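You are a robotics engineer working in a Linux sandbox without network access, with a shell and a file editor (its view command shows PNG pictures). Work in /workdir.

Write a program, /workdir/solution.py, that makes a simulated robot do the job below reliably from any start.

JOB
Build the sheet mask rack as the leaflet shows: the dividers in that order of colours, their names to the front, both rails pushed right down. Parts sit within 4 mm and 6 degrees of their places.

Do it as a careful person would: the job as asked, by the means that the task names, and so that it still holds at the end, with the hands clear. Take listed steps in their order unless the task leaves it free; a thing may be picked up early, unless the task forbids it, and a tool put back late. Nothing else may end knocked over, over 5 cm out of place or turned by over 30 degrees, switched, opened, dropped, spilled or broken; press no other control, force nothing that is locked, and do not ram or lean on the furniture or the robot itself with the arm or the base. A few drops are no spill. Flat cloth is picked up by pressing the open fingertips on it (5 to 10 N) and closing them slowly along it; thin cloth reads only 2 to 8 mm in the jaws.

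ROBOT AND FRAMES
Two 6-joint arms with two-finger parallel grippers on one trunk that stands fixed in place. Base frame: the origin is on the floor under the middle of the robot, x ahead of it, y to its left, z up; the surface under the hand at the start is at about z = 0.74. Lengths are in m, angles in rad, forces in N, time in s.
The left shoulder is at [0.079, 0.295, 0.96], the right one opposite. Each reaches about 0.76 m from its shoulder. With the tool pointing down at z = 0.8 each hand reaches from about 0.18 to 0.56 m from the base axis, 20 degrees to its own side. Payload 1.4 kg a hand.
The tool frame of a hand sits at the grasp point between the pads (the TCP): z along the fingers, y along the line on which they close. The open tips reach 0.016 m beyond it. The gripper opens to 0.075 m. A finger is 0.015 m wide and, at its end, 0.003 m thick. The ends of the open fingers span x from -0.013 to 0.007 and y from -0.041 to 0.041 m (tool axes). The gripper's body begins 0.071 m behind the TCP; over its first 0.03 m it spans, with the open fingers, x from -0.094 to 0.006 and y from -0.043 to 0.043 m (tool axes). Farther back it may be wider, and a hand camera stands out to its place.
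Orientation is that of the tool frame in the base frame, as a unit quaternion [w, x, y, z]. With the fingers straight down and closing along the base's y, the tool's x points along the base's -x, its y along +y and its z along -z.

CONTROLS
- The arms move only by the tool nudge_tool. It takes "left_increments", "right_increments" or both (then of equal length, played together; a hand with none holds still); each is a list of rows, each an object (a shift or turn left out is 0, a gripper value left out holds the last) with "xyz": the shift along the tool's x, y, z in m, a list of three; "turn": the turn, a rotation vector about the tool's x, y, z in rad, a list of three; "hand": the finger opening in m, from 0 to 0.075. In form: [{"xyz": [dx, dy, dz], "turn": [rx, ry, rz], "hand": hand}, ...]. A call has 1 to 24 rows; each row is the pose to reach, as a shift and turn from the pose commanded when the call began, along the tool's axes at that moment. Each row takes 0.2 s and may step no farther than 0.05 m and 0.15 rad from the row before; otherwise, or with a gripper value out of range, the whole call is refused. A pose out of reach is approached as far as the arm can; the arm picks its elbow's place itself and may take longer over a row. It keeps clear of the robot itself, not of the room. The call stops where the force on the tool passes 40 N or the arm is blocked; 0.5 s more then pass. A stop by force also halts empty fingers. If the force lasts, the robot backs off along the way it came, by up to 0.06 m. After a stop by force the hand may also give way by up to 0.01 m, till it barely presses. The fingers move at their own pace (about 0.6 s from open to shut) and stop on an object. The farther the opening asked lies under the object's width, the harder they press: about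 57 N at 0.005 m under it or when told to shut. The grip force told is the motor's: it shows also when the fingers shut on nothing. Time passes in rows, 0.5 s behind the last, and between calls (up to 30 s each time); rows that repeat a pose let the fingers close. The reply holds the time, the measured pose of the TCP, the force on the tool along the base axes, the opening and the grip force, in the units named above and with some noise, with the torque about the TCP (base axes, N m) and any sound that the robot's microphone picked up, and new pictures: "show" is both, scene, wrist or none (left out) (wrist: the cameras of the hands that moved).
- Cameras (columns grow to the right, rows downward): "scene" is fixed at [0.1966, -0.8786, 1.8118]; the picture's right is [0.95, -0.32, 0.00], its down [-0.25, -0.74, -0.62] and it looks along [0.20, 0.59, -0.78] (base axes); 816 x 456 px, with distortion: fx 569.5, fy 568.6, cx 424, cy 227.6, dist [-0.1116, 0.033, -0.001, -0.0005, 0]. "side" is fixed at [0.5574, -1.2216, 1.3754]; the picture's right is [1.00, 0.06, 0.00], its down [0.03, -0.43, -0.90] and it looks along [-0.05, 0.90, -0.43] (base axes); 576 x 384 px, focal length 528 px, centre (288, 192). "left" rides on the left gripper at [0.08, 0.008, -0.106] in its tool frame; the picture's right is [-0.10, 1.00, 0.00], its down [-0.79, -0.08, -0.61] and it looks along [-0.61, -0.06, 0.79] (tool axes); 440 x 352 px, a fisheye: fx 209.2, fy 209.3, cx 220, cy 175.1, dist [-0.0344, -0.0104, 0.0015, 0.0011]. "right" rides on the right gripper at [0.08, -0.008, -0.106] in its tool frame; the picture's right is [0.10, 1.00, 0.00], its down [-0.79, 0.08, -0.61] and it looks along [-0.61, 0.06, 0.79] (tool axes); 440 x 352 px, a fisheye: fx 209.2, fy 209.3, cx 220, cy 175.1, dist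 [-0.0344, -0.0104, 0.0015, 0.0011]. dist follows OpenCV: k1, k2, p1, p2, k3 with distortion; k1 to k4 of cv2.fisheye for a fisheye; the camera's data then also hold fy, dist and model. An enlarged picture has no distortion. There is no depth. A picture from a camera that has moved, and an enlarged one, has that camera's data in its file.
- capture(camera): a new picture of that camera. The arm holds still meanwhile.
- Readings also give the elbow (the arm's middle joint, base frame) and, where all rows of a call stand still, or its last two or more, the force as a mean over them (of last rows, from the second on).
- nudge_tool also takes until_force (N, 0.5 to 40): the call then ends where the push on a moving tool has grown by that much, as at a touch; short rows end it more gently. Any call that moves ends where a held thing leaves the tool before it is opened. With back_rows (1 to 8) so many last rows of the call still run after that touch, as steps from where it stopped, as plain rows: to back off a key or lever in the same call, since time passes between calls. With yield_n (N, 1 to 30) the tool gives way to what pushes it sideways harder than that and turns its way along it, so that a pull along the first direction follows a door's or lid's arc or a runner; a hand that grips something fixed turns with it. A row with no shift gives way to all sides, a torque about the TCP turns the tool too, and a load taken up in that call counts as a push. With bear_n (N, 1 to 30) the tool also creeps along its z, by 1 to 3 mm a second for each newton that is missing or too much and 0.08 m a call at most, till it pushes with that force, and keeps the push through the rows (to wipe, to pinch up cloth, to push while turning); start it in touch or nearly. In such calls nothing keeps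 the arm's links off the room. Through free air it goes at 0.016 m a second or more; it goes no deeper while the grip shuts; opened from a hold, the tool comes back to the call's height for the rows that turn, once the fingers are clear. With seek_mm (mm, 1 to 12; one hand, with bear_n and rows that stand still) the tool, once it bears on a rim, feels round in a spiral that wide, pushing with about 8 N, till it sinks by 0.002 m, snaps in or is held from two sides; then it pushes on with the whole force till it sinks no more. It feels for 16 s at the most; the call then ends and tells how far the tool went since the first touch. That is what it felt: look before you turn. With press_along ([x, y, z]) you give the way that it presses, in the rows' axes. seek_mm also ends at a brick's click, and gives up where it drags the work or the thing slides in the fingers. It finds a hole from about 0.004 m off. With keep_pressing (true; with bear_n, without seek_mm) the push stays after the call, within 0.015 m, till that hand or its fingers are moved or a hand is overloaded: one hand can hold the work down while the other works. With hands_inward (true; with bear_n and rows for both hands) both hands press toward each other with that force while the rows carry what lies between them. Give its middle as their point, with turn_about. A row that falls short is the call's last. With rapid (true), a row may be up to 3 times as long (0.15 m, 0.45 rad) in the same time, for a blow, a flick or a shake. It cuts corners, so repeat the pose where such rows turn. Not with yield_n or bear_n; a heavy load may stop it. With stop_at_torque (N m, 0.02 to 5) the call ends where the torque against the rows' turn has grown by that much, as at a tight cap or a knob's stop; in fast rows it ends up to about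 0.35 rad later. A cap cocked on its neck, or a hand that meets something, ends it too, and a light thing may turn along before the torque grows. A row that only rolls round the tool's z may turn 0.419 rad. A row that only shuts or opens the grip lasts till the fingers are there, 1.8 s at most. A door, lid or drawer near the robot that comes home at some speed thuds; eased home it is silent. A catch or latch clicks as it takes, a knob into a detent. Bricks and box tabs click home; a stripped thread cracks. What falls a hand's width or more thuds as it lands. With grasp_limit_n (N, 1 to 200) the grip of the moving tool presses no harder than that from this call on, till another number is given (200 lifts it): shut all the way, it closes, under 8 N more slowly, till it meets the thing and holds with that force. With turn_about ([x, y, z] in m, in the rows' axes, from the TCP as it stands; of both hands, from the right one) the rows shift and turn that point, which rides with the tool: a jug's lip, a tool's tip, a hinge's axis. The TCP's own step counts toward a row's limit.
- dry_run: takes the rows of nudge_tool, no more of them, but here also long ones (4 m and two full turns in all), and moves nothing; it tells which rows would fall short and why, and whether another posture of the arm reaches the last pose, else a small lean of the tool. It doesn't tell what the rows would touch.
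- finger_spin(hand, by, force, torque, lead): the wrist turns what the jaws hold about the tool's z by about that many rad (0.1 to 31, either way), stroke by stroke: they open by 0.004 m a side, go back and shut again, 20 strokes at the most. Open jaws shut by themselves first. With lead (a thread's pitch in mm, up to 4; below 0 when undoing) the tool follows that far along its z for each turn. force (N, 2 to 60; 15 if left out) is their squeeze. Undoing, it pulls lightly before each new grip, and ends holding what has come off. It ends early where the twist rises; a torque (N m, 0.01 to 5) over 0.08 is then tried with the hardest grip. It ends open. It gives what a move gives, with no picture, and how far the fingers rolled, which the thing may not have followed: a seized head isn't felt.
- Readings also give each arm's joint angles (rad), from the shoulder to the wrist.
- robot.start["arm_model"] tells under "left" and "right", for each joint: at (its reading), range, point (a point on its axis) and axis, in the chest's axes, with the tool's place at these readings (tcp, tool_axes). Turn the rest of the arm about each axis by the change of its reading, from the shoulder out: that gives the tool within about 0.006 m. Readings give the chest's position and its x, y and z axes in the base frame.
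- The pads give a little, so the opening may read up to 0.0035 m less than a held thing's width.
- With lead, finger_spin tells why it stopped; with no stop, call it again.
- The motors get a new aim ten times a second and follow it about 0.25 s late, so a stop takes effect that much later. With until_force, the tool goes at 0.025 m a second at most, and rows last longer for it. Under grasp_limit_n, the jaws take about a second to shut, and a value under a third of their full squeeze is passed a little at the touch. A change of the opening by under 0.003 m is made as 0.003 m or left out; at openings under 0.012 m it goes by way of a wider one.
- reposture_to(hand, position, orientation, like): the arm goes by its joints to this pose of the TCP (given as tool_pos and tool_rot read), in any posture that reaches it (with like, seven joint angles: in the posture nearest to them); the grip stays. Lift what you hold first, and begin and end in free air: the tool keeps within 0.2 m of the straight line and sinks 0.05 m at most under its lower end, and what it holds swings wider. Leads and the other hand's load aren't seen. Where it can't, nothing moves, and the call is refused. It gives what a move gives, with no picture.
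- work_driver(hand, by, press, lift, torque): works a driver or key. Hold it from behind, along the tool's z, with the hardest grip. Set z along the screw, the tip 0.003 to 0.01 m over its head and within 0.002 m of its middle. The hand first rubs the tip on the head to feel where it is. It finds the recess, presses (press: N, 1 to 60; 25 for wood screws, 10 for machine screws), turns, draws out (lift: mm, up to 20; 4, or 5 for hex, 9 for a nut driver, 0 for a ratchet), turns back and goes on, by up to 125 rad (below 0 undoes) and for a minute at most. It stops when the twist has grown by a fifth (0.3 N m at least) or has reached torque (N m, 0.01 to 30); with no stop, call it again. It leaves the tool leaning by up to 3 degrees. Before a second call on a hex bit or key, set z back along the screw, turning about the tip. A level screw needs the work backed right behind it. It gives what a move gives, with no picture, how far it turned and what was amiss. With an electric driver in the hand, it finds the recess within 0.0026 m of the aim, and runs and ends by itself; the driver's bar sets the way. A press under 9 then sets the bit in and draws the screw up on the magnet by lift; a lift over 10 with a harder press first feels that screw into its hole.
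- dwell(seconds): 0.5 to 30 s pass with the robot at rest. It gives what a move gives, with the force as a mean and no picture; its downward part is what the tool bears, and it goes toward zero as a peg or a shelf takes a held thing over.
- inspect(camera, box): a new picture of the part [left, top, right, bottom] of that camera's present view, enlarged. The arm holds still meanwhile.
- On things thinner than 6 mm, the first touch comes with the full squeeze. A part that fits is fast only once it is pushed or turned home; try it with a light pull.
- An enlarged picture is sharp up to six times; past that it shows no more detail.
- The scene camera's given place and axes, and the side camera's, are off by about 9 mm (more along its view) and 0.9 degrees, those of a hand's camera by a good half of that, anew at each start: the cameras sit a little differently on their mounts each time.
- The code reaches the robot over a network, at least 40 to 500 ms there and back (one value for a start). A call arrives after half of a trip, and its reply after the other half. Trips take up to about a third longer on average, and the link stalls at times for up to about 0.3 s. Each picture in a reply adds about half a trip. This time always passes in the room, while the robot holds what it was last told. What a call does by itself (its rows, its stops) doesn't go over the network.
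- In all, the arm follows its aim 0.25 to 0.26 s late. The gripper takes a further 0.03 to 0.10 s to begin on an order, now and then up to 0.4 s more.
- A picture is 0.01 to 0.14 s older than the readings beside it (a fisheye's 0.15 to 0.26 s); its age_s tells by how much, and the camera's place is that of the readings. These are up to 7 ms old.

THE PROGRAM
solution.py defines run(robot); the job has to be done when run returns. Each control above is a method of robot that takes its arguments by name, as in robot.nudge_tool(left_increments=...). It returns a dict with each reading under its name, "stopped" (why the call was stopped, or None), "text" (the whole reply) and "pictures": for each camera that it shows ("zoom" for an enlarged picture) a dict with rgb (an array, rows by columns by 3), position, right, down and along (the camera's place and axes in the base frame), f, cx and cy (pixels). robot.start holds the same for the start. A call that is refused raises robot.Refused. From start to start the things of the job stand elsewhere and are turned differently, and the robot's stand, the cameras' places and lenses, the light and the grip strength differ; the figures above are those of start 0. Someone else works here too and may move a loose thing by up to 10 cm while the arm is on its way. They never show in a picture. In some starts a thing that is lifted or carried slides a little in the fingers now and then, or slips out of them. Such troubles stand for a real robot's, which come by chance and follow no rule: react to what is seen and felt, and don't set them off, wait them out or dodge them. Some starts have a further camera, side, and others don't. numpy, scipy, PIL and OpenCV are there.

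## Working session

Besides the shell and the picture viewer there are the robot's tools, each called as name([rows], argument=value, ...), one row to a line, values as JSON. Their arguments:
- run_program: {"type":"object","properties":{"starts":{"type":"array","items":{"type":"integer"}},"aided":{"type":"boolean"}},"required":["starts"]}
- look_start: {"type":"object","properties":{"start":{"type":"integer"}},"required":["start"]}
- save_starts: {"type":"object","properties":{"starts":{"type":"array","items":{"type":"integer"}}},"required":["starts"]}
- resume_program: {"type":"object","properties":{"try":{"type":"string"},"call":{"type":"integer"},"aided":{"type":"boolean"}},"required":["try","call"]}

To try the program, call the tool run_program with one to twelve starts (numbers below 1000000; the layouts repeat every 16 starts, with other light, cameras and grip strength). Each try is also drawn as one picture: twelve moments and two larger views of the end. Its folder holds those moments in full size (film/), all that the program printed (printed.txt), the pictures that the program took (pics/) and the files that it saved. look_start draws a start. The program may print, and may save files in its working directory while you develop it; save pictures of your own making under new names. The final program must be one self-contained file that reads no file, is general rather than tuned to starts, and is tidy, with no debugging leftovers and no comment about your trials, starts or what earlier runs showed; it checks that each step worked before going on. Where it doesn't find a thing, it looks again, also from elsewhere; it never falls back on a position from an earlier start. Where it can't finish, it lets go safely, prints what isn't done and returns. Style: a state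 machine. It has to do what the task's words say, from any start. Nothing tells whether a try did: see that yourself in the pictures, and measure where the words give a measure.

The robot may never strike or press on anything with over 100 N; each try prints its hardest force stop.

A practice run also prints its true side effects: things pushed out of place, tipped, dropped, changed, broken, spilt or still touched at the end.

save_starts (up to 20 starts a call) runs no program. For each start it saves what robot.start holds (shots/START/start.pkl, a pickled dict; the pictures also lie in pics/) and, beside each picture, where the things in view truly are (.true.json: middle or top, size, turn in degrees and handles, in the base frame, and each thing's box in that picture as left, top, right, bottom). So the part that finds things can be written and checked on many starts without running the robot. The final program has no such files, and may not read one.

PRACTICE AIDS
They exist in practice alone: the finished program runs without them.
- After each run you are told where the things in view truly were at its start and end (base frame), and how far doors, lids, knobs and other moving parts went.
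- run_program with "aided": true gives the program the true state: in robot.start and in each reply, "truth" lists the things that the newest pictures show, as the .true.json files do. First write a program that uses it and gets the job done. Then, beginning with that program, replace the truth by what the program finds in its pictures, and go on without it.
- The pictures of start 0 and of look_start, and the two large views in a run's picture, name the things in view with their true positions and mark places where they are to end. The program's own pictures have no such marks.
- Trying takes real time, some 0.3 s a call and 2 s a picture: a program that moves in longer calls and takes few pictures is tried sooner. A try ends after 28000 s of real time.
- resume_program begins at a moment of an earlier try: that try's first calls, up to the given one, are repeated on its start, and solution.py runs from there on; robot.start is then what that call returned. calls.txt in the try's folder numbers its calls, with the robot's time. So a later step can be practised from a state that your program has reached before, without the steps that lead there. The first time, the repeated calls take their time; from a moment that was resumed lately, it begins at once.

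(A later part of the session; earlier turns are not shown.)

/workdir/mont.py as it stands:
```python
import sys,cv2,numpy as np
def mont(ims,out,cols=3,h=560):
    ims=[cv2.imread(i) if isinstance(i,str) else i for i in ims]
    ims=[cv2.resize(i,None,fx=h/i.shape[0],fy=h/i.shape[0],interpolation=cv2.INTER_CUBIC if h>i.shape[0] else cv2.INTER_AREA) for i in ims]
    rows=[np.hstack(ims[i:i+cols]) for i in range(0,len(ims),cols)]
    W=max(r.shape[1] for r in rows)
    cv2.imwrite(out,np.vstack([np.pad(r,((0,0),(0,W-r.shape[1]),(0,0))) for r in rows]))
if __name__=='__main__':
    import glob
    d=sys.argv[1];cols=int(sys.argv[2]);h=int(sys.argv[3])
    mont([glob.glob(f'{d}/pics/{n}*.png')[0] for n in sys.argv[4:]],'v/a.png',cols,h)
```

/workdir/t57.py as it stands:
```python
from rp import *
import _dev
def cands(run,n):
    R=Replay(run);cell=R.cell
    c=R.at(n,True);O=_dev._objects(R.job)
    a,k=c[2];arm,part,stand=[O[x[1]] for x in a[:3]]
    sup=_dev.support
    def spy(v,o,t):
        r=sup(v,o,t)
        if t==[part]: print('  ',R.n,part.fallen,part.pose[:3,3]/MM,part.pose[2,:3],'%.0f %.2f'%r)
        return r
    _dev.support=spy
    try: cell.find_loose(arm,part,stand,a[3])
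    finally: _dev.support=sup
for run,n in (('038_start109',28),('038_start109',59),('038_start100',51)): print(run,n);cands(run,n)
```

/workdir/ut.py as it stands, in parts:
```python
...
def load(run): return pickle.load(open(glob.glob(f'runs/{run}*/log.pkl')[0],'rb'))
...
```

```bash
cd /workdir; sed -i "s/^for run,n in .*/for a in sys.argv[1:]: print(a);cands(a.split(':')[0],int(a.split(':')[1]))/" t57.py; python3 t57.py 038_start103:477; python3 - <<'E'
import pickle
L=pickle.load(open('/workdir/runs/038_start103/log.pkl','rb'))
for n in (441,465,481,506,510):
    for t in L['calls'][n][2].get('truth') or []:
        if 'rail' in t['name'] and t['centre'][1]>0 or 'left file' in t['name']: print(n,{k:v for k,v in t.items() if k not in('box','boxes')})
E
python3 rp.py 038_start103 463 481 483 508
```

```text
038_start103:477
   466 False [348.11 136.18 744.  ] [0. 0. 1.] 101 0.81
   467 False [350.79 136.08 744.  ] [0. 0. 1.] 102 0.53
   468 False [344.   135.82 744.  ] [0. 0. 1.] 100 0.79
   469 False [418.62 232.36 740.  ] [0. 0. 1.] 86 0.34
   470 True [348.96 118.32 758.51] [-1.   -0.07 -0.04] 73 0.94
   471 True [349.97 140.72 754.11] [-1.    0.01  0.07] 84 0.46
   472 True [348.98 117.73 758.  ] [-0.99 -0.09 -0.12] 77 0.93
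   473 True [348.22 141.36 757.33] [-1.    0.02  0.01] 115 0.44
   474 True [349.74 134.17 723.91] [0.03 0.01 1.  ] 48 0.96
   475 True [346.79 133.66 723.92] [-0.01 -0.02  1.  ] 48 0.96
   476 True [348.71 132.97 742.89] [-0.12  0.01  0.99] 64 0.82
   477 True [350.99 132.38 739.15] [ 0.13 -0.06  0.99] 83 0.92
441 {'name': 'notched rail', 'centre': [0.347, 0.119, 0.755], 'size': [0.012, 0.194, 0.023], 'yaw': -9.0, 'tilt': 0, 'foot_top_z': [0.744, 0.767]}
441 {'name': 'left file tray', 'centre': [0.438, 0.105, 0.75], 'size': [0.23, 0.28, 0.02], 'yaw': -99.0, 'tilt': 0, 'foot_top_z': [0.74, 0.76]}
465 {'name': 'notched rail', 'centre': [0.355, 0.127, 0.762], 'size': [0.012, 0.194, 0.023], 'yaw': -9.0, 'tilt': 90, 'foot_top_z': [0.752, 0.772]}
465 {'name': 'left file tray', 'centre': [0.438, 0.105, 0.75], 'size': [0.23, 0.28, 0.02], 'yaw': -99.0, 'tilt': 0, 'foot_top_z': [0.74, 0.76]}
481 {'name': 'notched rail', 'centre': [0.355, 0.127, 0.762], 'size': [0.012, 0.194, 0.023], 'yaw': -9.0, 'tilt': 90, 'foot_top_z': [0.752, 0.772]}
481 {'name': 'left file tray', 'centre': [0.438, 0.105, 0.75], 'size': [0.23, 0.28, 0.02], 'yaw': -99.0, 'tilt': 0, 'foot_top_z': [0.74, 0.76]}
506 {'name': 'notched rail', 'centre': [0.357, 0.121, 0.762], 'size': [0.012, 0.194, 0.023], 'yaw': -9.0, 'tilt': 91, 'foot_top_z': [0.752, 0.772]}
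506 {'name': 'left file tray', 'centre': [0.438, 0.105, 0.75], 'size': [0.23, 0.28, 0.02], 'yaw': -99.0, 'tilt': 0, 'foot_top_z': [0.74, 0.76]}
510 {'name': 'notched rail', 'centre': [0.357, 0.121, 0.762], 'size': [0.012, 0.194, 0.023], 'yaw': -9.0, 'tilt': 91, 'foot_top_z': [0.752, 0.772]}
510 {'name': 'left file tray', 'centre': [0.438, 0.105, 0.75], 'size': [0.23, 0.28, 0.02], 'yaw': -99.0, 'tilt': 0, 'foot_top_z': [0.74, 0.76]}
463 cell.look True
481 cell.look True
483 cell.look True
508 cell.look True
```

```bash
cd /workdir && wc -l src/* && cat build.sh && cat ed.py && ls
```

```text
    85 src/a_geometry.py
   304 src/b_shapes.py
   302 src/c_vision.py
   242 src/d_arm.py
   419 src/e_cell.py
   325 src/f_planner.py
   648 src/g_job.py
  2325 total
#!/bin/bash
# build.sh final | build.sh dev [stop_after] [resume_run call [state]]
cd /workdir
cat src/*.py > solution.py
if [ "$1" = dev ]; then
  cat dev/wrap.py >> solution.py
  echo "_STOP_AFTER = '$2'" >> solution.py
  if [ -n "$3" ]; then echo "_RESUME = ('/workdir/runs/$3', $4, ${5:+'$5'})" >> solution.py; else echo "_RESUME = None" >> solution.py; fi
  [ -n "$EXTRA" ] && cat $EXTRA >> solution.py
fi
python3 -m py_compile solution.py && wc -l solution.py
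def sub(f,a,b,n=1):
    f='/workdir/src/'+{'a':'a_geometry','b':'b_shapes','c':'c_vision','d':'d_arm','e':'e_cell','f':'f_planner','g':'g_job'}[f]+'.py'
    s=open(f).read(); assert s.count(a)>=1,(f,a); assert n!=1 or s.count(a)==1,('many',a); open(f,'w').write(s.replace(a,b))
def between(f,a,b,new):
    f='/workdir/src/'+{'a':'a_geometry','b':'b_shapes','c':'c_vision','d':'d_arm','e':'e_cell','f':'f_planner','g':'g_job'}[f]+'.py'
    s=open(f).read(); i=s.index(a); j=s.index(b,i); open(f,'w').write(s[:i]+new+s[j:])
__pycache__
_dev.py
_lib.py
basemove.py
both.sh
build.sh
chain.py
chk.py
col.py
dev
drops.py
dry.py
dry_extra.py
dryfall.py
drysum.sh
dv.py
ed.py
exp
fin.py
forces.py
ik2.py
ins.py
kin.py
lean.py
meet.py
meet2.py
meetlib.py
mont.py
mounts.pkl
near.py
pics
pj.py
reach.py
reach2.py
redo.py
regress.py
rp.py
runs
shots
slips.py
solution.py
src
src_016
src_bak_ctx10
src_bak_ctx11
src_bak_ctx12
src_bak_ctx9
start0
summ.sh
t1.py
t10.py
t11.py
t12.py
t13.py
t14.py
t15.py
t2.py
t20.py
t21.py
t22.py
t23.py
t24.py
t25.py
t26.py
t27.py
t28.py
t29.py
t3.py
t30.py
t31.py
t32.py
t33.py
t34.py
t35.py
t36.py
t37.py
t38.py
t39.py
t4.py
t40.py
t41.py
t42.py
t43.py
t44.py
t45.py
t46.py
t47.py
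t48.py
t49.py
t5.py
t50.py
t51.py
t52.py
t53.py
t54.py
t55.py
t56.py
t57.py
t6.py
t7.pkl
t7.py
t8.py
t9.py
tr.py
ut.py
v
vz.py
```

```bash
cd /workdir && cat src/e_cell.py
```

```text
# ---------------------------------------------------------------------------- the table's model

# The leaflet's plates from the back to the front: colour, shoulder height and place of the tab.
PLATES = (("white", 135, None), ("olive", 97, -34.5), ("cucumber", 97, 0), ("blueberry", 97, 34.5),
          ("pomegranate", 85, -34.5), ("honey", 85, 0), ("aloe", 85, 34.5))
WIDE_OPEN = 75 * MM
NOTCH_FLOOR, EAR_TOP = 62 * MM, 70 * MM
RAIL_TEETH = 11 * MM
MOST_SWAY = 3.6 * DEG
# How a dropped rail may lie: the height of its top over the table, and its pose under that top.
RAIL_ATTITUDES = [((rest + 2 * half) * MM, frame(-EZ * half * MM, EY * roll * DEG) @ frame(-EZ * 11.5 * MM))
                  for roll, half in ((90, 6), (0, 11.5), (180, 11.5)) for rest in (3, 20)]
RAIL_IN_TRAY = frame([-92 * MM, 0, TrayShape.FLOOR])
LEAFLET_BEHIND_BASE, LEAFLET_LEAN = 160 * MM, 30 * DEG


class Stand(Body):
    """The base or a tray; drawn is how far the robot has pulled it towards itself."""

    def __init__(self, name, shape, colour, first_look):
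        super().__init__(name, shape, colour, local=frame([0.42, first_look, TABLE]))
        self.drawn = 0.0

    def slack(self):
        """How far it may have been shifted since the last look."""
        return spread([3, 3, 0], [0, 0, 1])


class Part(Body):
    """A plate or a rail, with its seat on the base."""

    def __init__(self, name, shape, colour, seat):
        super().__init__(name, shape, colour)
        self.seat = seat
        self.is_rail, self.has_name = colour == "wood", colour not in ("wood", "white")
        self.known = self.placed = self.fallen = False
        # Finger openings to come at it and to leave it, how high it may seem to stand when it is home,
        # and where it may wait above its seat: a plate high up if it can, lest it has slid down in the fingers.
        self.wide, self.narrow = 2 * shape.high[0] + np.array([22, 3 if self.is_rail else 5]) * MM
        self.play = (2.5 if self.is_rail else 5) * MM
        self.waiting = np.array([(0, np.sign(seat[1, 3]) * 25, 45)] if self.is_rail else [(-25, 0, 78), (-25, 0, 50)]) * MM

    @property
    def loose(self):
        """Whether nothing keeps it in its place on or near its stand."""
        return self.fallen or self.is_rail and not self.placed

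    @property
    def rest_pose(self):
        """Plates sway freely in their slots, so they count as upright."""
        return upright(self.pose) if isinstance(self.parent, Stand) and not self.fallen else self.pose

    def opening_for(self, grip):
        return min(self.wide + np.ptp(self.shape.jaws(grip)[1]) - 2 * self.shape.high[0], WIDE_OPEN)

    def height_above(self, pose):
        """How far its higher end stands above where it would be in that pose."""
        ends = lattice([0], [self.shape.low[1], self.shape.high[1]], [0])
        return transform(self.pose, ends)[:, 2].max() - pose[2, 3]

    def lowered(self, shift, tilt, turn=0.0):
        """A rail's pose on the base: shifted to the back, outward and up, its top tilted outward."""
        outward = np.sign(self.seat[1, 3])
        pivot = frame(self.seat[:3, 3] + EZ * RAIL_TEETH)
        step = frame(np.multiply(shift, [MM, outward * MM, MM]), -EX * outward * tilt * DEG)
        return pivot @ step @ invert(pivot) @ self.seat @ frame(turn=EZ * turn)

    def reseat(self, lean=None):
        """Keeps a part within the play of its seat or slot; given a lean, as the rack would stand then."""
        if self.loose:
            return
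        if self.is_rail:
            home, play = self.seat, spread([1, 4, 0], 0)
        else:
            slots = self.parent.shape.SLOTS
            home = frame([slots[np.abs(slots - self.local[0, 3]).argmin()], 0, self.parent.shape.FLOOR])
            play = spread([0, 1 if self.placed else 15, 0], EY * MOST_SWAY / DEG)
        step = np.clip(difference(home, self.local), -play, play)
        if lean is not None and self.placed:
            step[1 if self.is_rail else 4] = -lean * NOTCH_FLOOR if self.is_rail else lean
        self.local = moved(home, step)

    def slack(self):
        """How freely it may lie where it is."""
        if not isinstance(self.parent, Stand):
            closing = np.abs(self.local[1, :3])
            return spread(2 - 1.3 * closing, 0.6 + 0.9 * closing)
        if self.fallen:
            return spread(2, 1)
        if self.placed:
            return spread([0.5, 1, 0], [0, 1, 0]) if self.is_rail else spread([0.3, 1, 0.3], [0.3, 1.5, 0.3])
        return spread([2, 2, 0], [0, 0, 1]) if self.is_rail else spread([0.4, 1.5, 0], [0, 2, 0.4])


class Cell:
    """What is where, and the looking that keeps it so."""

    def __init__(self, robot):
        self.robot = robot
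        self.arms = {side: Arm(robot, side) for side in ("right", "left")}
        self.platform = Body("platform", PLATFORM)
        self.base = Stand("base", BaseShape(), "wood", -0.13)
        self.trays = {side: Stand(side + " tray", TrayShape(), "grey", y) for side, y in (("right", -0.40), ("left", 0.16))}
        self.stands, self.leaflet_foot = [], np.inf
        self.plates = [Part("back plate" if tab is None else colour + " divider", plate_shape(shoulder, tab), colour,
                            frame([x, 0, BaseShape.FLOOR])) for x, (colour, shoulder, tab) in zip(BaseShape.SLOTS, PLATES)]
        self.rails = {side: Part(side + " rail", rail_shape(), "wood",
                                 frame([0, y * MM, BaseShape.FLOOR + NOTCH_FLOOR - RAIL_TEETH], EZ * np.pi / 2))
                      for side, y in (("left", 66.5), ("right", -66.5))}
        self.parts = self.plates + list(self.rails.values())
        self.setbacks, self.random = 0, np.random.default_rng(0)

    def whims(self, count):
        """Noise for the planner's merits, so that after a setback it chooses differently."""
        return self.random.normal(0, 0.1 * min(self.setbacks, 4), count)

    def other(self, arm):
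        return self.arms["left" if arm.side == "right" else "right"]

    def bodies(self):
        hands = [body for arm in self.arms.values() for body in (arm.hand, arm.motor, *arm.fingers)]
        return hands + [self.platform] + self.stands + [part for part in self.parts if part.known]

    def riders(self, stand):
        return [part for part in self.parts if part.known and part.parent is stand]

    def fixtures(self, stand):
        """The stand and those of its parts that cannot be shifted on it."""
        return [stand] + [part for part in self.riders(stand) if not part.loose]

    def free_slots(self, stand, among):
        return [frame([x, 0, stand.shape.FLOOR]) for x in sorted(among)
                if all(part.is_rail or part.fallen or abs(part.local[0, 3] - x) > 14 * MM for part in self.riders(stand))]

    def sways(self):
        """How far each plate on the base leans to the back at the height of the rails."""
        return np.array([transform(plate.local, EZ * EAR_TOP)[0] - plate.seat[0, 3] for plate in self.plates])

    def view(self, arm, points=None):
        """A new picture from the arm's camera, enlarged round the points if there are any."""
        if points is None:
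            return View(self.robot.capture(camera=arm.side)["pictures"][arm.side], arm.camera)
        pixels = np.clip(View(arm.lens, arm.camera).project(points), [85, 35], [355, 270])
        half = np.clip(np.ptp(pixels, axis=0).max() / 2 + 9, 36, 120)
        middle = np.clip((pixels.min(0) + pixels.max(0)) / 2, [80 + half, 30 + half], [360 - half, 300 - half])
        box = np.r_[middle - half, middle + half].round().astype(int).tolist()
        return View(self.robot.inspect(camera=arm.side, box=box)["pictures"]["zoom"], arm.camera)

    def share(self, views, targets):
        return support(views, self.bodies(), targets)[1]

    def calibrate(self, arm):
        """Finds the camera's true place on the hand from the open fingers in its picture."""
        mount = arm.camera.local
        view = self.view(arm, transform(arm.pose, lattice([7], [-55, 55], [-30, 22]) * MM))
        trials = [(0.7, places_of(arm.camera))]
        for depth in (-5 * MM, 0, 5 * MM):
            arm.camera.local = mount @ frame(EZ * depth)
            for size in (4, 2):
                fit([view], [], arm.fingers, {arm.camera: spread(size, 0)})
            trials.append((support([view], [], arm.fingers)[1], places_of(arm.camera)))
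        arm.calibrated = keep_best(trials) > 0.7
        return arm.calibrated

    def best_of(self, stand, poses, arm, view):
        """Fits the stand from each of the poses and keeps the best. Returns that fit's support."""
        hand, trials, targets = arm.pose, [], self.fixtures(stand)
        for pose in poses:
            arm.hand.local, stand.local = hand, pose
            fit([view], self.bodies(), targets, {arm.hand: arm.doubt(), stand: spread([6, 6, 0], [0, 0, 2])})
            seen, share = support([view], self.bodies(), targets)
            trials.append((share * min(seen / 40, 1), places_of(stand, arm.hand)))
        return keep_best(trials)

    def locate(self, arm, stand, least, pinned):
        """Searches the table round the stand's last place for it. Pinned, it places the hand instead.

        A find counts only if nearly all of the stand is in the picture; less is kept as a hint.
        """
        before, hand, shape = stand.local, arm.pose, stand.shape
        stand.local = frame(before[:3, 3])
        turns = np.arange(-45, 46, 3) * DEG
        view = self.view(arm)
        poses = sweep(view, stand, self.bodies(), shifted(stand.local, EZ * shape.TOP), (0.18, 0.16), turns)
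        slots = np.array([frame(EX * k * (shape.SLOTS[0] - shape.SLOTS[1])) for k in (0, -1, 1, 2, 3)])
        self.best_of(stand, [*(poses[0] @ slots), *poses[1:], before], arm, view)
        view = self.view(arm, transform(stand.pose, shape.surface * [1.4, 1.15, 1]))
        self.best_of(stand, stand.local @ slots[:3], arm, view)
        share = self.best_of(stand, [stand.local], arm, view)
        in_view = view.contains(view.project(transform(stand.pose, shape.surface))).mean()
        if pinned:
            drift = stand.local @ invert(before)
        else:
            turn = Rotation.from_matrix(arm.pose[:3, :3] @ hand[:3, :3].T).as_rotvec()
            drift = frame(arm.pose[:3, 3] * [1, 1, 0], turn * EZ) @ frame(-hand[:3, 3] * [1, 1, 0])
        arm.hand.local, stand.local = invert(drift) @ arm.pose, invert(drift) @ stand.local
        if share * np.sqrt(in_view) < least:
            arm.hand.local = hand
            if share < 0.6:
                stand.local = before
            return False
        if not self.stands:
            self.leaflet_foot = self.base.pose[0, 3] + LEAFLET_BEHIND_BASE
        if stand not in self.stands:
            self.stands.append(stand)
        if stand is not self.base:
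            self.balance(view, stand)
        arm.learn()
        return True

    def forget(self, stand):
        """Drops what is known of a tray's plates, so that they cannot keep up a wrong fit."""
        if stand is not self.base and len(self.fixtures(stand)) > 1:
            for part in self.riders(stand):
                part.known = False
            stand.shape = TrayShape()

    def balance(self, view, tray):
        """Sets the camera's gains so that the tray's floor has its usual tint."""
        colours = view.colours(tray, tray.shape.face, self.bodies())
        floor = np.median(colours[colours.mean(1) >= np.median(colours.mean(1))], axis=0)
        view.camera.gains = view.camera.gains * (TRAY_TINT * floor.mean() / floor).astype(np.float32)

    def take_stock(self, arm, stand):
        """Finds out which of the missing plates stand in which of the stand's free slots."""
        view = self.view(arm, transform(stand.pose, lattice([-110, 115], [-100, 100], [0, 110]) * MM))
        plates, slots = [plate for plate in self.plates if not plate.known], self.free_slots(stand, stand.shape.SLOTS)
        scores, places = np.zeros((len(plates), len(slots))), {}
        for (i, plate), (j, slot) in itertools.product(enumerate(plates), enumerate(slots)):
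            plate.parent, plate.local, plate.fallen = stand, slot, False
            if self.colour_share(view, plate) > 0.25:
                fit([view], self.bodies(), [plate], {plate: spread([1, 3, 1], [0, 2, 0.5])})
                scores[i, j] = self.colour_share(view, plate) * self.share([view], [plate])
                places[i, j] = shifted(slot, EY * plate.local[1, 3])
        found = [(i, j) for i, j in zip(*linear_sum_assignment(scores, maximize=True)) if scores[i, j] > 0.25]
        for i, j in found:
            plates[i].local, plates[i].known = places[i, j], True
        fit([view], self.bodies(), self.fixtures(stand),
            {part: part.slack() for part in self.fixtures(stand)[1:]} | {arm.hand: spread(1, 0.3)})
        self.settle([arm], [view], stand)
        for i, j in found:
            plates[i].known = self.share([view], [plates[i]]) > 0.55
            if plates[i].known and stand is not self.base:
                stand.shape = TrayShape(stand.shape.used | {slots[j][0, 3]})

    def loose_poses(self, view, part, stand, place):
        """The poses that a picture suggests for a part near a place, each with whether it has fallen there."""
        others, turns = self.bodies(), np.arange(-90, 270, 3) * DEG
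        if not part.is_rail:
            yield from ((pose, True) for pose in rummage(view, part, others, place))
            return
        standing = TrayShape.FLOOR + part.shape.high[2], frame(-EZ * part.shape.high[2])
        for fallen, (height, attitude) in enumerate([standing] + RAIL_ATTITUDES):
            top = shifted(stand.pose, np.r_[place - stand.pose[:2, 3], height])
            part.local = invert(stand.pose) @ top @ attitude
            for pose in sweep(view, part, others, top, (0.13, 0.13), turns if fallen else turns[:60], 2 if fallen else 4):
                on_table = not fallen and all(tray.distance(pose[:3, 3]) > 2 * MM for tray in self.trays.values())
                yield shifted(pose, -EZ * TrayShape.FLOOR * on_table), fallen > 0

    def find_loose(self, arm, part, stand, place):
        """Searches round a place for a standing rail or a fallen part; each likely find gets a close look."""
        part.known, part.parent = False, stand
        others, best = self.bodies(), (0.8, part.local, part.fallen, False)
        for pose, part.fallen in self.loose_poses(self.view(arm), part, stand, place):
            part.local = invert(stand.pose) @ pose
            if min(other.distance(transform(part.pose, part.shape.face)).min() for other in others) < -5 * MM:
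                continue
            view = self.view(arm, transform(part.pose, part.shape.surface * 1.3))
            if part.has_name and not self.turn_name_right(view, part):
                continue
            for size in (4, 2, 1) if part.fallen else (1.5,):
                fit([view], others, [part], {part: size * part.slack()})
            seen, share = support([view], others, [part])
            best = max(best, (share * min(seen / 80, 1), part.local, part.fallen, True), key=itemgetter(0))
            if best[0] > 0.9:
                break
        _, part.local, part.fallen, part.known = best

    def turn_name_right(self, view, plate):
        """Turns a divider over in the model unless the face in sight is printed just if it is the front.

        Returns whether enough of that face is in sight to tell.
        """
        side = np.sign(transform(invert(plate.pose), view.camera.pose[:3, 3])[0])
        strips = [view.colours(plate, lattice([2 * side], heights, range(-28, 29, 2))[:, [0, 2, 1]] * MM, self.bodies())
                  for heights in (range(44, 55, 2), range(14, 31, 3))]
        if min(map(len, strips)) < 80:
            return False
        name, plain = (np.percentile(np.abs(np.diff(strip, axis=0)).sum(1), 75) for strip in strips)
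        if (name > 3 * plain) != (side < 0):
            plate.local = plate.local @ frame(turn=EZ * np.pi)
        return True

    def colour_share(self, view, plate):
        """How much of a plate's upper front, where it is in sight, has its colour."""
        face = plate.shape.face
        colours = view.colours(plate, face[face[:, 2] > EAR_TOP - 2 * MM] + EX * plate.shape.low[0], self.bodies())
        return likeness(colours, plate.colour).sum() / (len(colours) + 1)

    def settle(self, arms, views, stand):
        """The fine fit of hands, stand, its parts and what the hands hold, all at once."""
        parts = self.riders(stand) + [arm.load for arm in arms if arm.load]
        free = {arm.hand: spread(2, 0.5) for arm in arms}
        free.update({part: part.slack() for part in parts})
        fit(views, self.bodies(), [stand] + parts, free, rough=False)

    def place_hands(self, views, stand, unrest, by_load):
        """Fits each hand against the stand; if much stays unmatched, once more with a wider search.

        A hand that holds something goes first, so that its load can be a landmark for the other.
        """
        targets = self.fixtures(stand)
        for count, arm in enumerate(sorted(views, key=lambda arm: arm.load is None)):
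            doubt = np.hypot(arm.doubt(), count * unrest / 2)
            start, trials = places_of(arm.hand, stand), []
            for freedom, handicap in ((doubt, 0), (np.hypot(doubt, spread(6, 1)), 0.04)):
                restore(start)
                fit([views[arm]], self.bodies(), targets, {arm.hand: freedom, stand: unrest * (count == 0)})
                trials.append((self.share([views[arm]], targets) - handicap, places_of(arm.hand, stand)))
                if keep_best(trials) > 0.86:
                    break
            if by_load and arm.load:
                targets.append(arm.load)

    def look(self, arms, stand, shown=(), unrest=1.0, least=0.65):
        """Brings the hands and the stand up to date. Returns the views, or None if they don't fit."""
        focus = np.vstack([transform(body.pose, body.shape.surface) for body in (stand, *shown)])
        views = [self.view(arm, focus) for arm in arms]
        riders, holders = self.riders(stand), [arm for arm in arms if arm.load]
        loads, trials = [arm.load for arm in holders], []
        before = places_of(stand, *riders, *loads, *(arm.hand for arm in arms))
        guesses = [(lean, False) for lean in self.likely_leans(stand)]
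        if len(views) > 1 and any(not load.is_rail for load in loads):
            guesses.append((None, True))
        for lean, by_load in guesses:
            restore(before)
            for part in riders:
                part.reseat(lean)
            self.place_hands(dict(zip(arms, views)), stand, unrest * stand.slack(), by_load)
            for load in loads:
                fit(views, self.bodies(), [load], {load: load.slack() * [1, 3, 3, 2, 1, 1]})
            trials.append((self.share(views, self.fixtures(stand) + loads), places_of(*before)))
        keep_best(trials)
        for part in riders:
            fit(views, self.bodies(), [part], {part: part.slack() if part.is_rail or part.fallen else spread(0, [0, 2.5, 0])})
        self.settle(arms, views, stand)
        if len(views) > 1 and any(self.follow_slide(arm, views, spread(0, 0)) for arm in holders):
            self.settle(arms, views, stand)
        if not all(self.borne_out(view, stand, least) for view in views):
            restore(before)
            return None
        for part in riders:
            if part.fallen or part.loose and stand is not self.base:
                seen, share = support(views, self.bodies(), [part])
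                part.known = seen < 20 or share > 0.55
        for arm in arms:
            arm.learn()
        return views

    def likely_leans(self, stand):
        """None for the plates as they were; a full rack may also have swayed as a whole."""
        if stand is not self.base or not all(plate.placed for plate in self.plates):
            return [None]
        was = np.median(self.sways()) / EAR_TOP
        return [None] + [lean for lean in (-MOST_SWAY, 0, MOST_SWAY) if abs(lean - was) > MOST_SWAY / 3]

    def follow_slide(self, holder, views, doubt):
        """Searches the plane of the pads for a held part that is not seen in its place.

        Only a plainly better match between the pads counts. Returns whether there was one.
        """
        part, hand = holder.load, holder.pose
        share = self.share(views, [part])
        if share > 0.72 or by_edges(invert(part.local)):
            return False
        trials = [(max(share + 0.12, 0.75), places_of(holder.hand, part))]
        side = next(view for view in views if view.camera is not holder.camera)
        facing = np.sign(transform(invert(hand), side.camera.pose[:3, 3])[1])
        face = hand @ frame(EY * facing * part.shape.high[0], EX * np.pi / 2)
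        for pose in sweep(side, part, self.bodies(), face, (0.065, 0.065), np.arange(-60, 61, 3) * DEG):
            holder.hand.local, part.local = hand, invert(hand) @ pose
            fit(views, self.bodies(), [part], {holder.hand: doubt, part: part.slack()})
            if part.shape.face_distance(transform(invert(part.local), lattice([0], [0], [0, 15]) * MM)).min() < 6 * MM:
                trials.append((self.share(views, [part]), places_of(holder.hand, part)))
        return keep_best(trials) > trials[0][0]

    def look_at_load(self, holder):
        """Finds what one hand holds with the other hand's camera."""
        part, watcher = holder.load, self.other(holder)
        view = self.view(watcher, transform(part.pose, part.shape.surface * 1.3))
        before, doubt = places_of(holder.hand, part), np.hypot(holder.doubt(), watcher.doubt())
        fit([view], self.bodies(), [part], {holder.hand: doubt, part: part.slack()})
        share, fitted = self.share([view], [part]), places_of(*before)
        restore(before)
        if share < 0.72 and self.follow_slide(holder, [view], doubt):
            return True
        return keep_best([(0.6, before), (share, fitted)]) > 0.6

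    def borne_out(self, view, stand, least):
        """Whether the picture shows the stand where the model has it, and not a groove's step away."""
        targets = self.fixtures(stand)
        seen, share = support([view], self.bodies(), targets)
        for x in (-28, 28) if stand is self.base else ():
            with stand.imagined_at(stand.local @ frame(EX * x * MM)):
                other_seen, other_share = support([view], self.bodies(), targets)
            if other_seen > 0.7 * seen and other_share > share + 0.03:
                return False
        return seen > 25 and share > least

    def gap_under(self, views, part, berth):
        """How far a part stands above a berth at its higher end; infinite if it is not seen there."""
        part.parent, part.local, part.fallen = self.base, berth, False
        if part.is_rail:
            part.local = shifted(berth, EX * np.median(self.sways()))
        fit(views, self.bodies(), [part], {part: spread([0.4, 0.6, 4], [2, 3, 0.3])})
        part.known = self.share(views, [part]) > 0.6
        return part.height_above(self.base.pose @ berth) if part.known else np.inf
```

```bash
cd /workdir && cat src/g_job.py | head -340
```

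```text
# ----------------------------------------------------------------------------------- the job

LEEWAY = 3 * MM
RAIL_TILT = 14
PLATE_CAUGHT, RAIL_CAUGHT = 8 * MM, 13 * MM
LEANING, NEARLY_UPRIGHT = 2 * MM, 1.5 * MM
PULLS = np.array([0, 12, 24, 35, 55, 75, 100]) * MM
MOST_OUT_OF_PLACE = 43 * MM
MOST_STEPS, MOST_NUDGES = 90, 5
ROUND_ABOUT = (0, 0), (-0.09, 0), (-0.03, 0.12), (-0.03, -0.12), (0.08, 0)


class Job:
    """The state machine: each state is a method that returns the next state."""

    def __init__(self, robot):
        self.cell, self.failures = Cell(robot), (Setback, robot.Refused, ValueError)
        self.part = self.arm = self.watcher = self.grasp = self.handover = self.berth = self.way = None
        self.pulls, self.lost_at, self.steps = {}, {}, Counter()
        self.tries = self.nudges = self.spare = 0

    def run(self):
        state = self.survey
        while state:
            self.steps[self.part] += 1
            if self.steps[self.part] > MOST_STEPS:
                state = self.finish
            try:
                state = state()
            except self.failures as setback:
                print(f"{state.__name__}: {setback}")
                self.steps[self.part] += 5
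                state = {OutOfReach: self.reconsider, LoadUnseen: self.regain}.get(type(setback), self.recover)

    # Moves and looks that several states share.

    @property
    def touch(self):
        """The force that counts as a touch; it grows with each setback, lest it is only friction."""
        return 10 + 3 * min(self.cell.setbacks + self.tries, 6)

    @property
    def for_good(self):
        """Whether the part at hand is bound for its own seat."""
        return np.allclose(self.berth, self.part.seat)

    @staticmethod
    def check(arm, stopped=None):
        if arm.load and not arm.feels(arm.load):
            raise Setback(f"the {arm.load.name} has slipped out")
        if stopped:
            raise Setback(f"the {arm.side} arm was stopped: {stopped}")

    def move(self, arm, *poses, **options):
        self.check(arm, arm.move(*poses, **options))

    def try_travel(self, arm, *goals):
        """Goes to the first of the goals to which there is a free way. Returns whether there was one."""
        other = self.cell.other(arm)
        for attempt, goal in enumerate(goals[:3] * 2):
            if attempt == len(goals[:3]) and not other.load:
                self.park(other)
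            poses = route(self.cell, arm, goal)
            if poses is not None:
                self.move(arm, *poses)
                return True
        return False

    def travel(self, arm, *goals):
        if not self.try_travel(arm, *goals):
            raise Setback(f"the {arm.side} arm has no free way")

    def park(self, arm):
        goal = tool_pose([0.31, arm.sign * 0.36, 0.98], np.pi, 0)
        poses = route(self.cell, arm, goal) if np.abs(goal - arm.pose).max() > 0.03 else None
        if poses is not None:
            self.move(arm, *poses)
        if arm is self.watcher:
            self.watcher = None

    def make_room(self, arm, poses):
        """Sends the other arm away if it stands near these poses."""
        other = self.cell.other(arm)
        ignore = [body for body in self.cell.bodies() if not body.rides_on(other.hand)]
        if clearance(self.cell, arm, poses, ignore=ignore, table=False).min() < 0.8 * FAR:
            self.park(other)

    def find(self, arm, stand, pinned=False):
        """Looks down on a stand from one place after another, asking a little less of the fit each time."""
        cell = self.cell
        for attempt, shift in enumerate(ROUND_ABOUT[:1] * 2 + ROUND_ABOUT[1:] + ROUND_ABOUT[:1]):
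            goal, least = overview(arm, stand.pose[:2, 3] + shift), 0.92 - 0.025 * attempt
            self.make_room(arm, [goal])
            self.travel(arm, goal)
            if not arm.calibrated:
                cell.calibrate(arm)
            if arm.lessons and stand in cell.stands and self.find_again(arm, stand, least - 0.05):
                return
            if cell.locate(arm, stand, least, pinned):
                return
        cell.forget(stand)
        raise Setback(f"the {stand.name} is not to be seen")

    def find_again(self, arm, stand, least):
        """Whether the stand is where it was, perhaps partly under a part that has been dropped."""
        if self.cell.look([arm], stand, least=least):
            return True
        if self.part not in self.lost_at or self.part.known:
            return False
        self.cell.find_loose(arm, self.part, stand, stand.pose[:2, 3])
        return self.part.known and self.cell.look([arm], stand, least=least)

    def look(self, arms, stand, unrest=1.0):
        shown = [self.part] if self.part and self.part.known and self.part.parent in (stand, *(arm.hand for arm in arms)) else []
        if shown and self.part.fallen:  # It may lie far from any stand, so it is its own landmark.
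            stand, unrest = self.part, 1.5
        views = self.cell.look(arms, stand, shown, unrest) or self.cell.look(arms, stand, shown, 3 * unrest)
        if views is None:
            raise Setback(f"the {stand.name} is not where it was")
        if shown and not self.part.known:
            raise Setback(f"the {self.part.name} is not where it was")
        return views

    def look_at_rack(self):
        return self.look([arm for arm in (self.watcher, self.arm) if arm], self.cell.base)

    def sees_part(self, views):
        return self.cell.share(views, [self.part]) > 0.72

    def look_from(self, arm, stand, points, side, rank=0):
        """Takes the camera to where it sees the points from that side of the stand, and looks."""
        self.park(self.cell.other(arm))
        poses = vantage(self.cell, arm, transform(stand.pose, points), stand.pose[:3, :3] @ side)
        self.travel(arm, *(poses[rank:] or poses))
        return self.look([arm], stand)

    def face_load(self, holder):
        """Takes the other hand's camera to where it sees a face of what this hand holds."""
        part, watcher = holder.load, self.cell.other(holder)
        side = part.pose[:3, 0] * np.sign(part.pose[:2, 0] @ (watcher.kinematics.column - part.pose[:2, 3]))
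        self.travel(watcher, *vantage(self.cell, watcher, transform(part.pose, part.shape.face), side))

    def sight_load(self, holder):
        if not self.cell.look_at_load(holder):
            raise LoadUnseen(f"the {self.part.name} is not seen in the hand")

    def reach_for(self, arm, body, grip, opening):
        """Takes the fingers to a grip on a stand or on a part in it, with looks on the way."""
        stand, back = body.parent or body, body.shape.backed_off(grip[None])[0]
        near = shifted(grip, unit(back[:3, 3] - grip[:3, 3]) * 12 * MM)

        def entry():
            """Clear of the body and, as far as the arm reaches, over its top even if it leans."""
            pose = body.rest_pose @ back
            poses = [shifted(pose, share * (transform(body.pose, back[:3, 3]) - pose[:3, 3])) for share in (1, 0.5, 0)]
            return poses[np.argmax(np.minimum(arm.solve(poses)[1], 4 * MM))]

        self.make_room(arm, [body.rest_pose @ grip, entry()])
        arm.grip(opening)
        self.travel(arm, stand_off(self.cell, arm, entry()))
        self.look([arm], stand)
        if arm.solve([entry(), body.rest_pose @ grip])[1].min() < 2 * MM:
            raise OutOfReach(f"the {arm.side} arm does not reach the {body.name} this way")
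        self.travel(arm, entry())
        self.look([arm], stand)
        self.move(arm, entry(), body.rest_pose @ near, pace=10 * MM, rest=3, until_force=self.touch + 2)
        self.look([arm], stand)
        self.check(arm, arm.home_in(body.rest_pose @ near, spread(0.8, 0.8)))
        self.move(arm, body.rest_pose @ grip, pace=5 * MM, rest=3, until_force=self.touch + 2)

    def let_go(self, arm, part):
        """Opens the fingers as far as there is room, and draws them off the part."""
        arm.load, grip = None, invert(part.pose) @ arm.pose
        roomy = [opening for opening in part.narrow + np.array([4, 8]) * MM
                 if clearance(self.cell, arm, [arm.pose], opening, ignore=[part])[0] > 3 * MM]
        arm.grip(part.opening_for(grip) if by_edges(grip) else max(roomy, default=part.narrow))
        self.move(arm, part.pose @ part.shape.backed_off(invert(part.pose) @ arm.pose[None])[0], pace=10 * MM)

    def best_grip(self, body, grips, merits, opening, leeway=0.0):
        """The hand and the grip that suit a body best where it is."""
        rated = {arm: merits(arm) + rate(self.cell, arm, body, body.rest_pose, grips, opening, leeway, self.spare)
                 for arm in self.cell.arms.values()}
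        arm = max(rated, key=lambda arm: rated[arm].max())
        if rated[arm].max() == -np.inf:
            raise Setback(f"neither hand can get at the {body.name}")
        return arm, grips[rated[arm].argmax()]

    def slide(self, stand, distance):
        """Hooks a finger into a stand's front and slides it that far to the back (or to the front)."""
        cell = self.cell
        opening, tilt = (0, 25 * DEG) if distance > 0 else (24.3 * MM, 0)
        hands = frame(-EX * (opening / 2 + 1.8 * MM)) @ fingertip_poses(lattice([0], [0], [0], [-90, 90], [-30, -15, 0, 15, 30]))
        hooks = np.vstack([frame(tip, -EY * tilt) @ hands for tip in stand.shape.HOOKS[int(distance > 0)]])
        end = stand.pose @ frame(EX * (distance + np.sign(distance) * 20 * MM))
        arm, hook = self.best_grip(stand, hooks, lambda arm: rate(cell, arm, stand, end, hooks, opening, 30 * MM)
                                   - np.abs(hooks[:, 1, 2]) - hooks[:, 0, 3] / (20 * MM), opening)
        self.reach_for(arm, stand, hook, opening)
        start, play, lag = stand.pose, np.sign(distance) * (2 if stand is cell.base else 5) * MM, 0.0
        goal = start @ frame(EX * (distance + play)) @ hook
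        for _ in range(3):
            self.move(arm, goal, pace=4 * MM)
            behind = start[:3, 0] @ (goal[:3, 3] - arm.pose[:3, 3])
            lag += behind
            if abs(behind) < 3 * MM:
                break
        stand.local = start @ frame(EX * (distance - behind))
        self.move(arm, shifted(arm.pose, -lag * start[:3, 0]), pace=8 * MM)
        self.move(arm, stand.pose @ hook @ BACK_OFF, pace=10 * MM)
        try:
            self.look([arm], stand, unrest=2)
        finally:
            stand.drawn += transform(invert(stand.pose), start[:3, 3])[0]

    def berths(self):
        """Where on the base the part at hand may go: its seat, and for a plate the free front groove."""
        part, front = self.part, self.cell.plates[-1].seat
        return [part.seat] + [front] * (not part.is_rail and (part.fallen or part.parent is not self.cell.base))

    def releases(self, berth):
        """The poses in which the part at hand can be let go there."""
        base, part = self.cell.base.pose, self.part
        if part.is_rail:
            return [base @ part.lowered([0, 0, 5], RAIL_TILT, turn) for turn in (0, np.pi)]
        return [base @ berth]

    def rate_setting(self, arm, grips, berth, leeway=0.0):
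        return np.array([rate(self.cell, arm, self.part, pose, grips, self.part.narrow, leeway)
                         for pose in self.releases(berth)])

    def rate_rescue(self, giver):
        """How well each grip of the other hand leads on for a fallen part: to the base, back again or perhaps to a tray."""
        (grips, holds), taker, seat = grips_for(self.part), self.cell.other(giver), self.part.seat
        own, staged, back = (self.rate_setting(arm, grips, berth, LEEWAY / 2).max(0)
                             for arm, berth in ((taker, seat), (taker, self.berths()[-1]), (giver, seat)))
        onward, firm = np.maximum(staged - REGRIP_COST, -2 * REGRIP_COST), best_few(holds, 120)
        onward[firm] = np.maximum(onward[firm], passing_on(grips[firm], grips, holds + back) - HANDOVER_COST)
        return holds + np.maximum(own, onward)

    def tray_place(self):
        """A tray and a free place in it where the hand can stand the part that it holds, if there is one."""
        cell, part, grip = self.cell, self.part, invert(self.part.local)
        if part.is_rail:
            places = [(tray, RAIL_IN_TRAY @ frame(turn=EZ * turn))
                      for tray in cell.trays.values() if not cell.riders(tray) for turn in (0, np.pi)]
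        else:
            places = [(tray, slot) for tray in cell.trays.values() for slot in cell.free_slots(tray, tray.shape.used)]
        merits = [rate(cell, self.arm, part, tray.pose @ place, grip[None], part.narrow, LEEWAY)[0] for tray, place in places]
        return None if by_edges(grip) or max(merits, default=-np.inf) == -np.inf else places[np.argmax(merits)]

    def way_in(self):
        """The poses of the part from just above its seat to home, and the point that leads.

        A plate dips one corner into the groove, leans it against the groove's end and then levels out.
        A rail, tilted to keep the fingers off the plates, combs their ears into line, moves in against
        their shoulders and slides down these into the notches.
        """
        base, part = self.cell.base.pose, self.part
        if part.is_rail:
            sways = self.cell.sways() / MM
            aim = (sways.min() + sways.max()) / 2 + (0, 1.2, -1.2, 0)[self.tries]
            shifts = (aim, 6, 25), (aim, 6, 17), (aim / 2, 6, 13.5), (0, -4.5, 11.5), (0, -4, 6), (0, -1, 1)
            return [base @ part.lowered(shift, RAIL_TILT, self.way * np.pi) for shift in shifts], np.eye(4)
        corner, slide = frame(EY * self.way * part.shape.high[1]), 5 + 2.5 * self.tries
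        return [base @ self.berth @ corner @ frame([0, self.way * y * MM, z * MM], -EX * self.way * tilt * DEG) @ invert(corner)
                for y, z, tilt in ((-3, 19, 4), (-3, 10, 4), (slide, 9, 4), (slide - 1, 6, 0.5), (0.5, -4, 0))], corner

    def stray_plate(self):
        """The plate to stand upright next, if the rack leans or its plates lean both ways."""
        cell, sways = self.cell, self.cell.sways()
        fewest = min(np.flatnonzero(sways > LEANING), np.flatnonzero(sways < -LEANING), key=len)
        if self.nudges >= MOST_NUDGES:
            return None
        if self.part is None:
            return cell.plates[-1] if abs(np.median(sways)) > NEARLY_UPRIGHT else None
        return cell.plates[fewest[-1]] if len(fewest) and not any(rail.placed for rail in cell.rails.values()) else None

    # The states.

    def survey(self):
        """Each free hand finds the base and its own tray, and what is in them."""
        cell = self.cell
        for count, arm in enumerate(arm for arm in cell.arms.values() if not arm.load):
            tray, rail = cell.trays[arm.side], cell.rails[arm.side]
            arm.grip(WIDE_OPEN)
            self.find(arm, cell.base, pinned=count > 0)
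            self.find(arm, tray)
            cell.take_stock(arm, tray)
            if not rail.known:
                cell.find_loose(arm, rail, tray, (tray.pose @ RAIL_IN_TRAY)[:2, 3])
            self.park(arm)
        return self.carry if self.arm and self.arm.load else self.next_part

    def next_part(self):
        cell = self.cell
        part = next((part for part in cell.parts if not part.placed), None)
        if part is not self.part:
            cell.setbacks = self.nudges = self.spare = 0
        self.part, self.watcher, self.tries = part, None, 0
        if part is None:
            return self.tidy_up
        if not part.known:
            return self.search
        if part.fallen:
            return self.retrieve
        if part.is_rail and part.parent is cell.base and part.local[2, 3] > BaseShape.TOP:
            return self.press
        return self.straighten if part.is_rail and self.stray_plate() else self.plan

    def search(self):
        """Looks for a missing part where it was lost, then in and round the trays and the base, from several places."""
        cell, part = self.cell, self.part
        places = [stand.pose[:2, 3] for stand in (*cell.trays.values(), cell.base)]
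        if part in self.lost_at:
            places.insert(0, self.lost_at[part])
        for (rank, shift), place in itertools.product(enumerate(ROUND_ABOUT), places):
            stand = min(cell.stands, key=lambda stand: np.linalg.norm(stand.pose[:2, 3] - place))
            arm = cell.arms["left" if place[1] > 0 else "right"]
            self.park(cell.other(arm))
            self.travel(arm, overview(arm, place + shift))
            cell.look([arm], stand)
            cell.find_loose(arm, part, stand, place + shift)
            if not part.known and (stand is cell.base or not part.is_rail):
                views = self.look_from(arm, stand, lattice(stand.shape.SLOTS, [-60 * MM, 60 * MM], [90 * MM]), -EX, 6 * rank)
                if part.is_rail:
                    cell.gap_under(views, part, part.seat)
                else:
                    cell.take_stock(arm, stand)
            if part.known:
                return self.next_part
        for tray in cell.trays.values():
            cell.forget(tray)
        raise Setback(f"the {part.name} is not to be seen")

    def retrieve(self):
        """Chooses a grip on a fallen part such that the other hand can take it over."""
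        cell, part, options = self.cell, self.part, []
        takings = {arm: self.rate_rescue(arm) for arm in cell.arms.values()}
        for arm, (grips, merits) in itertools.product(takings, rescue_grips(part)):
```

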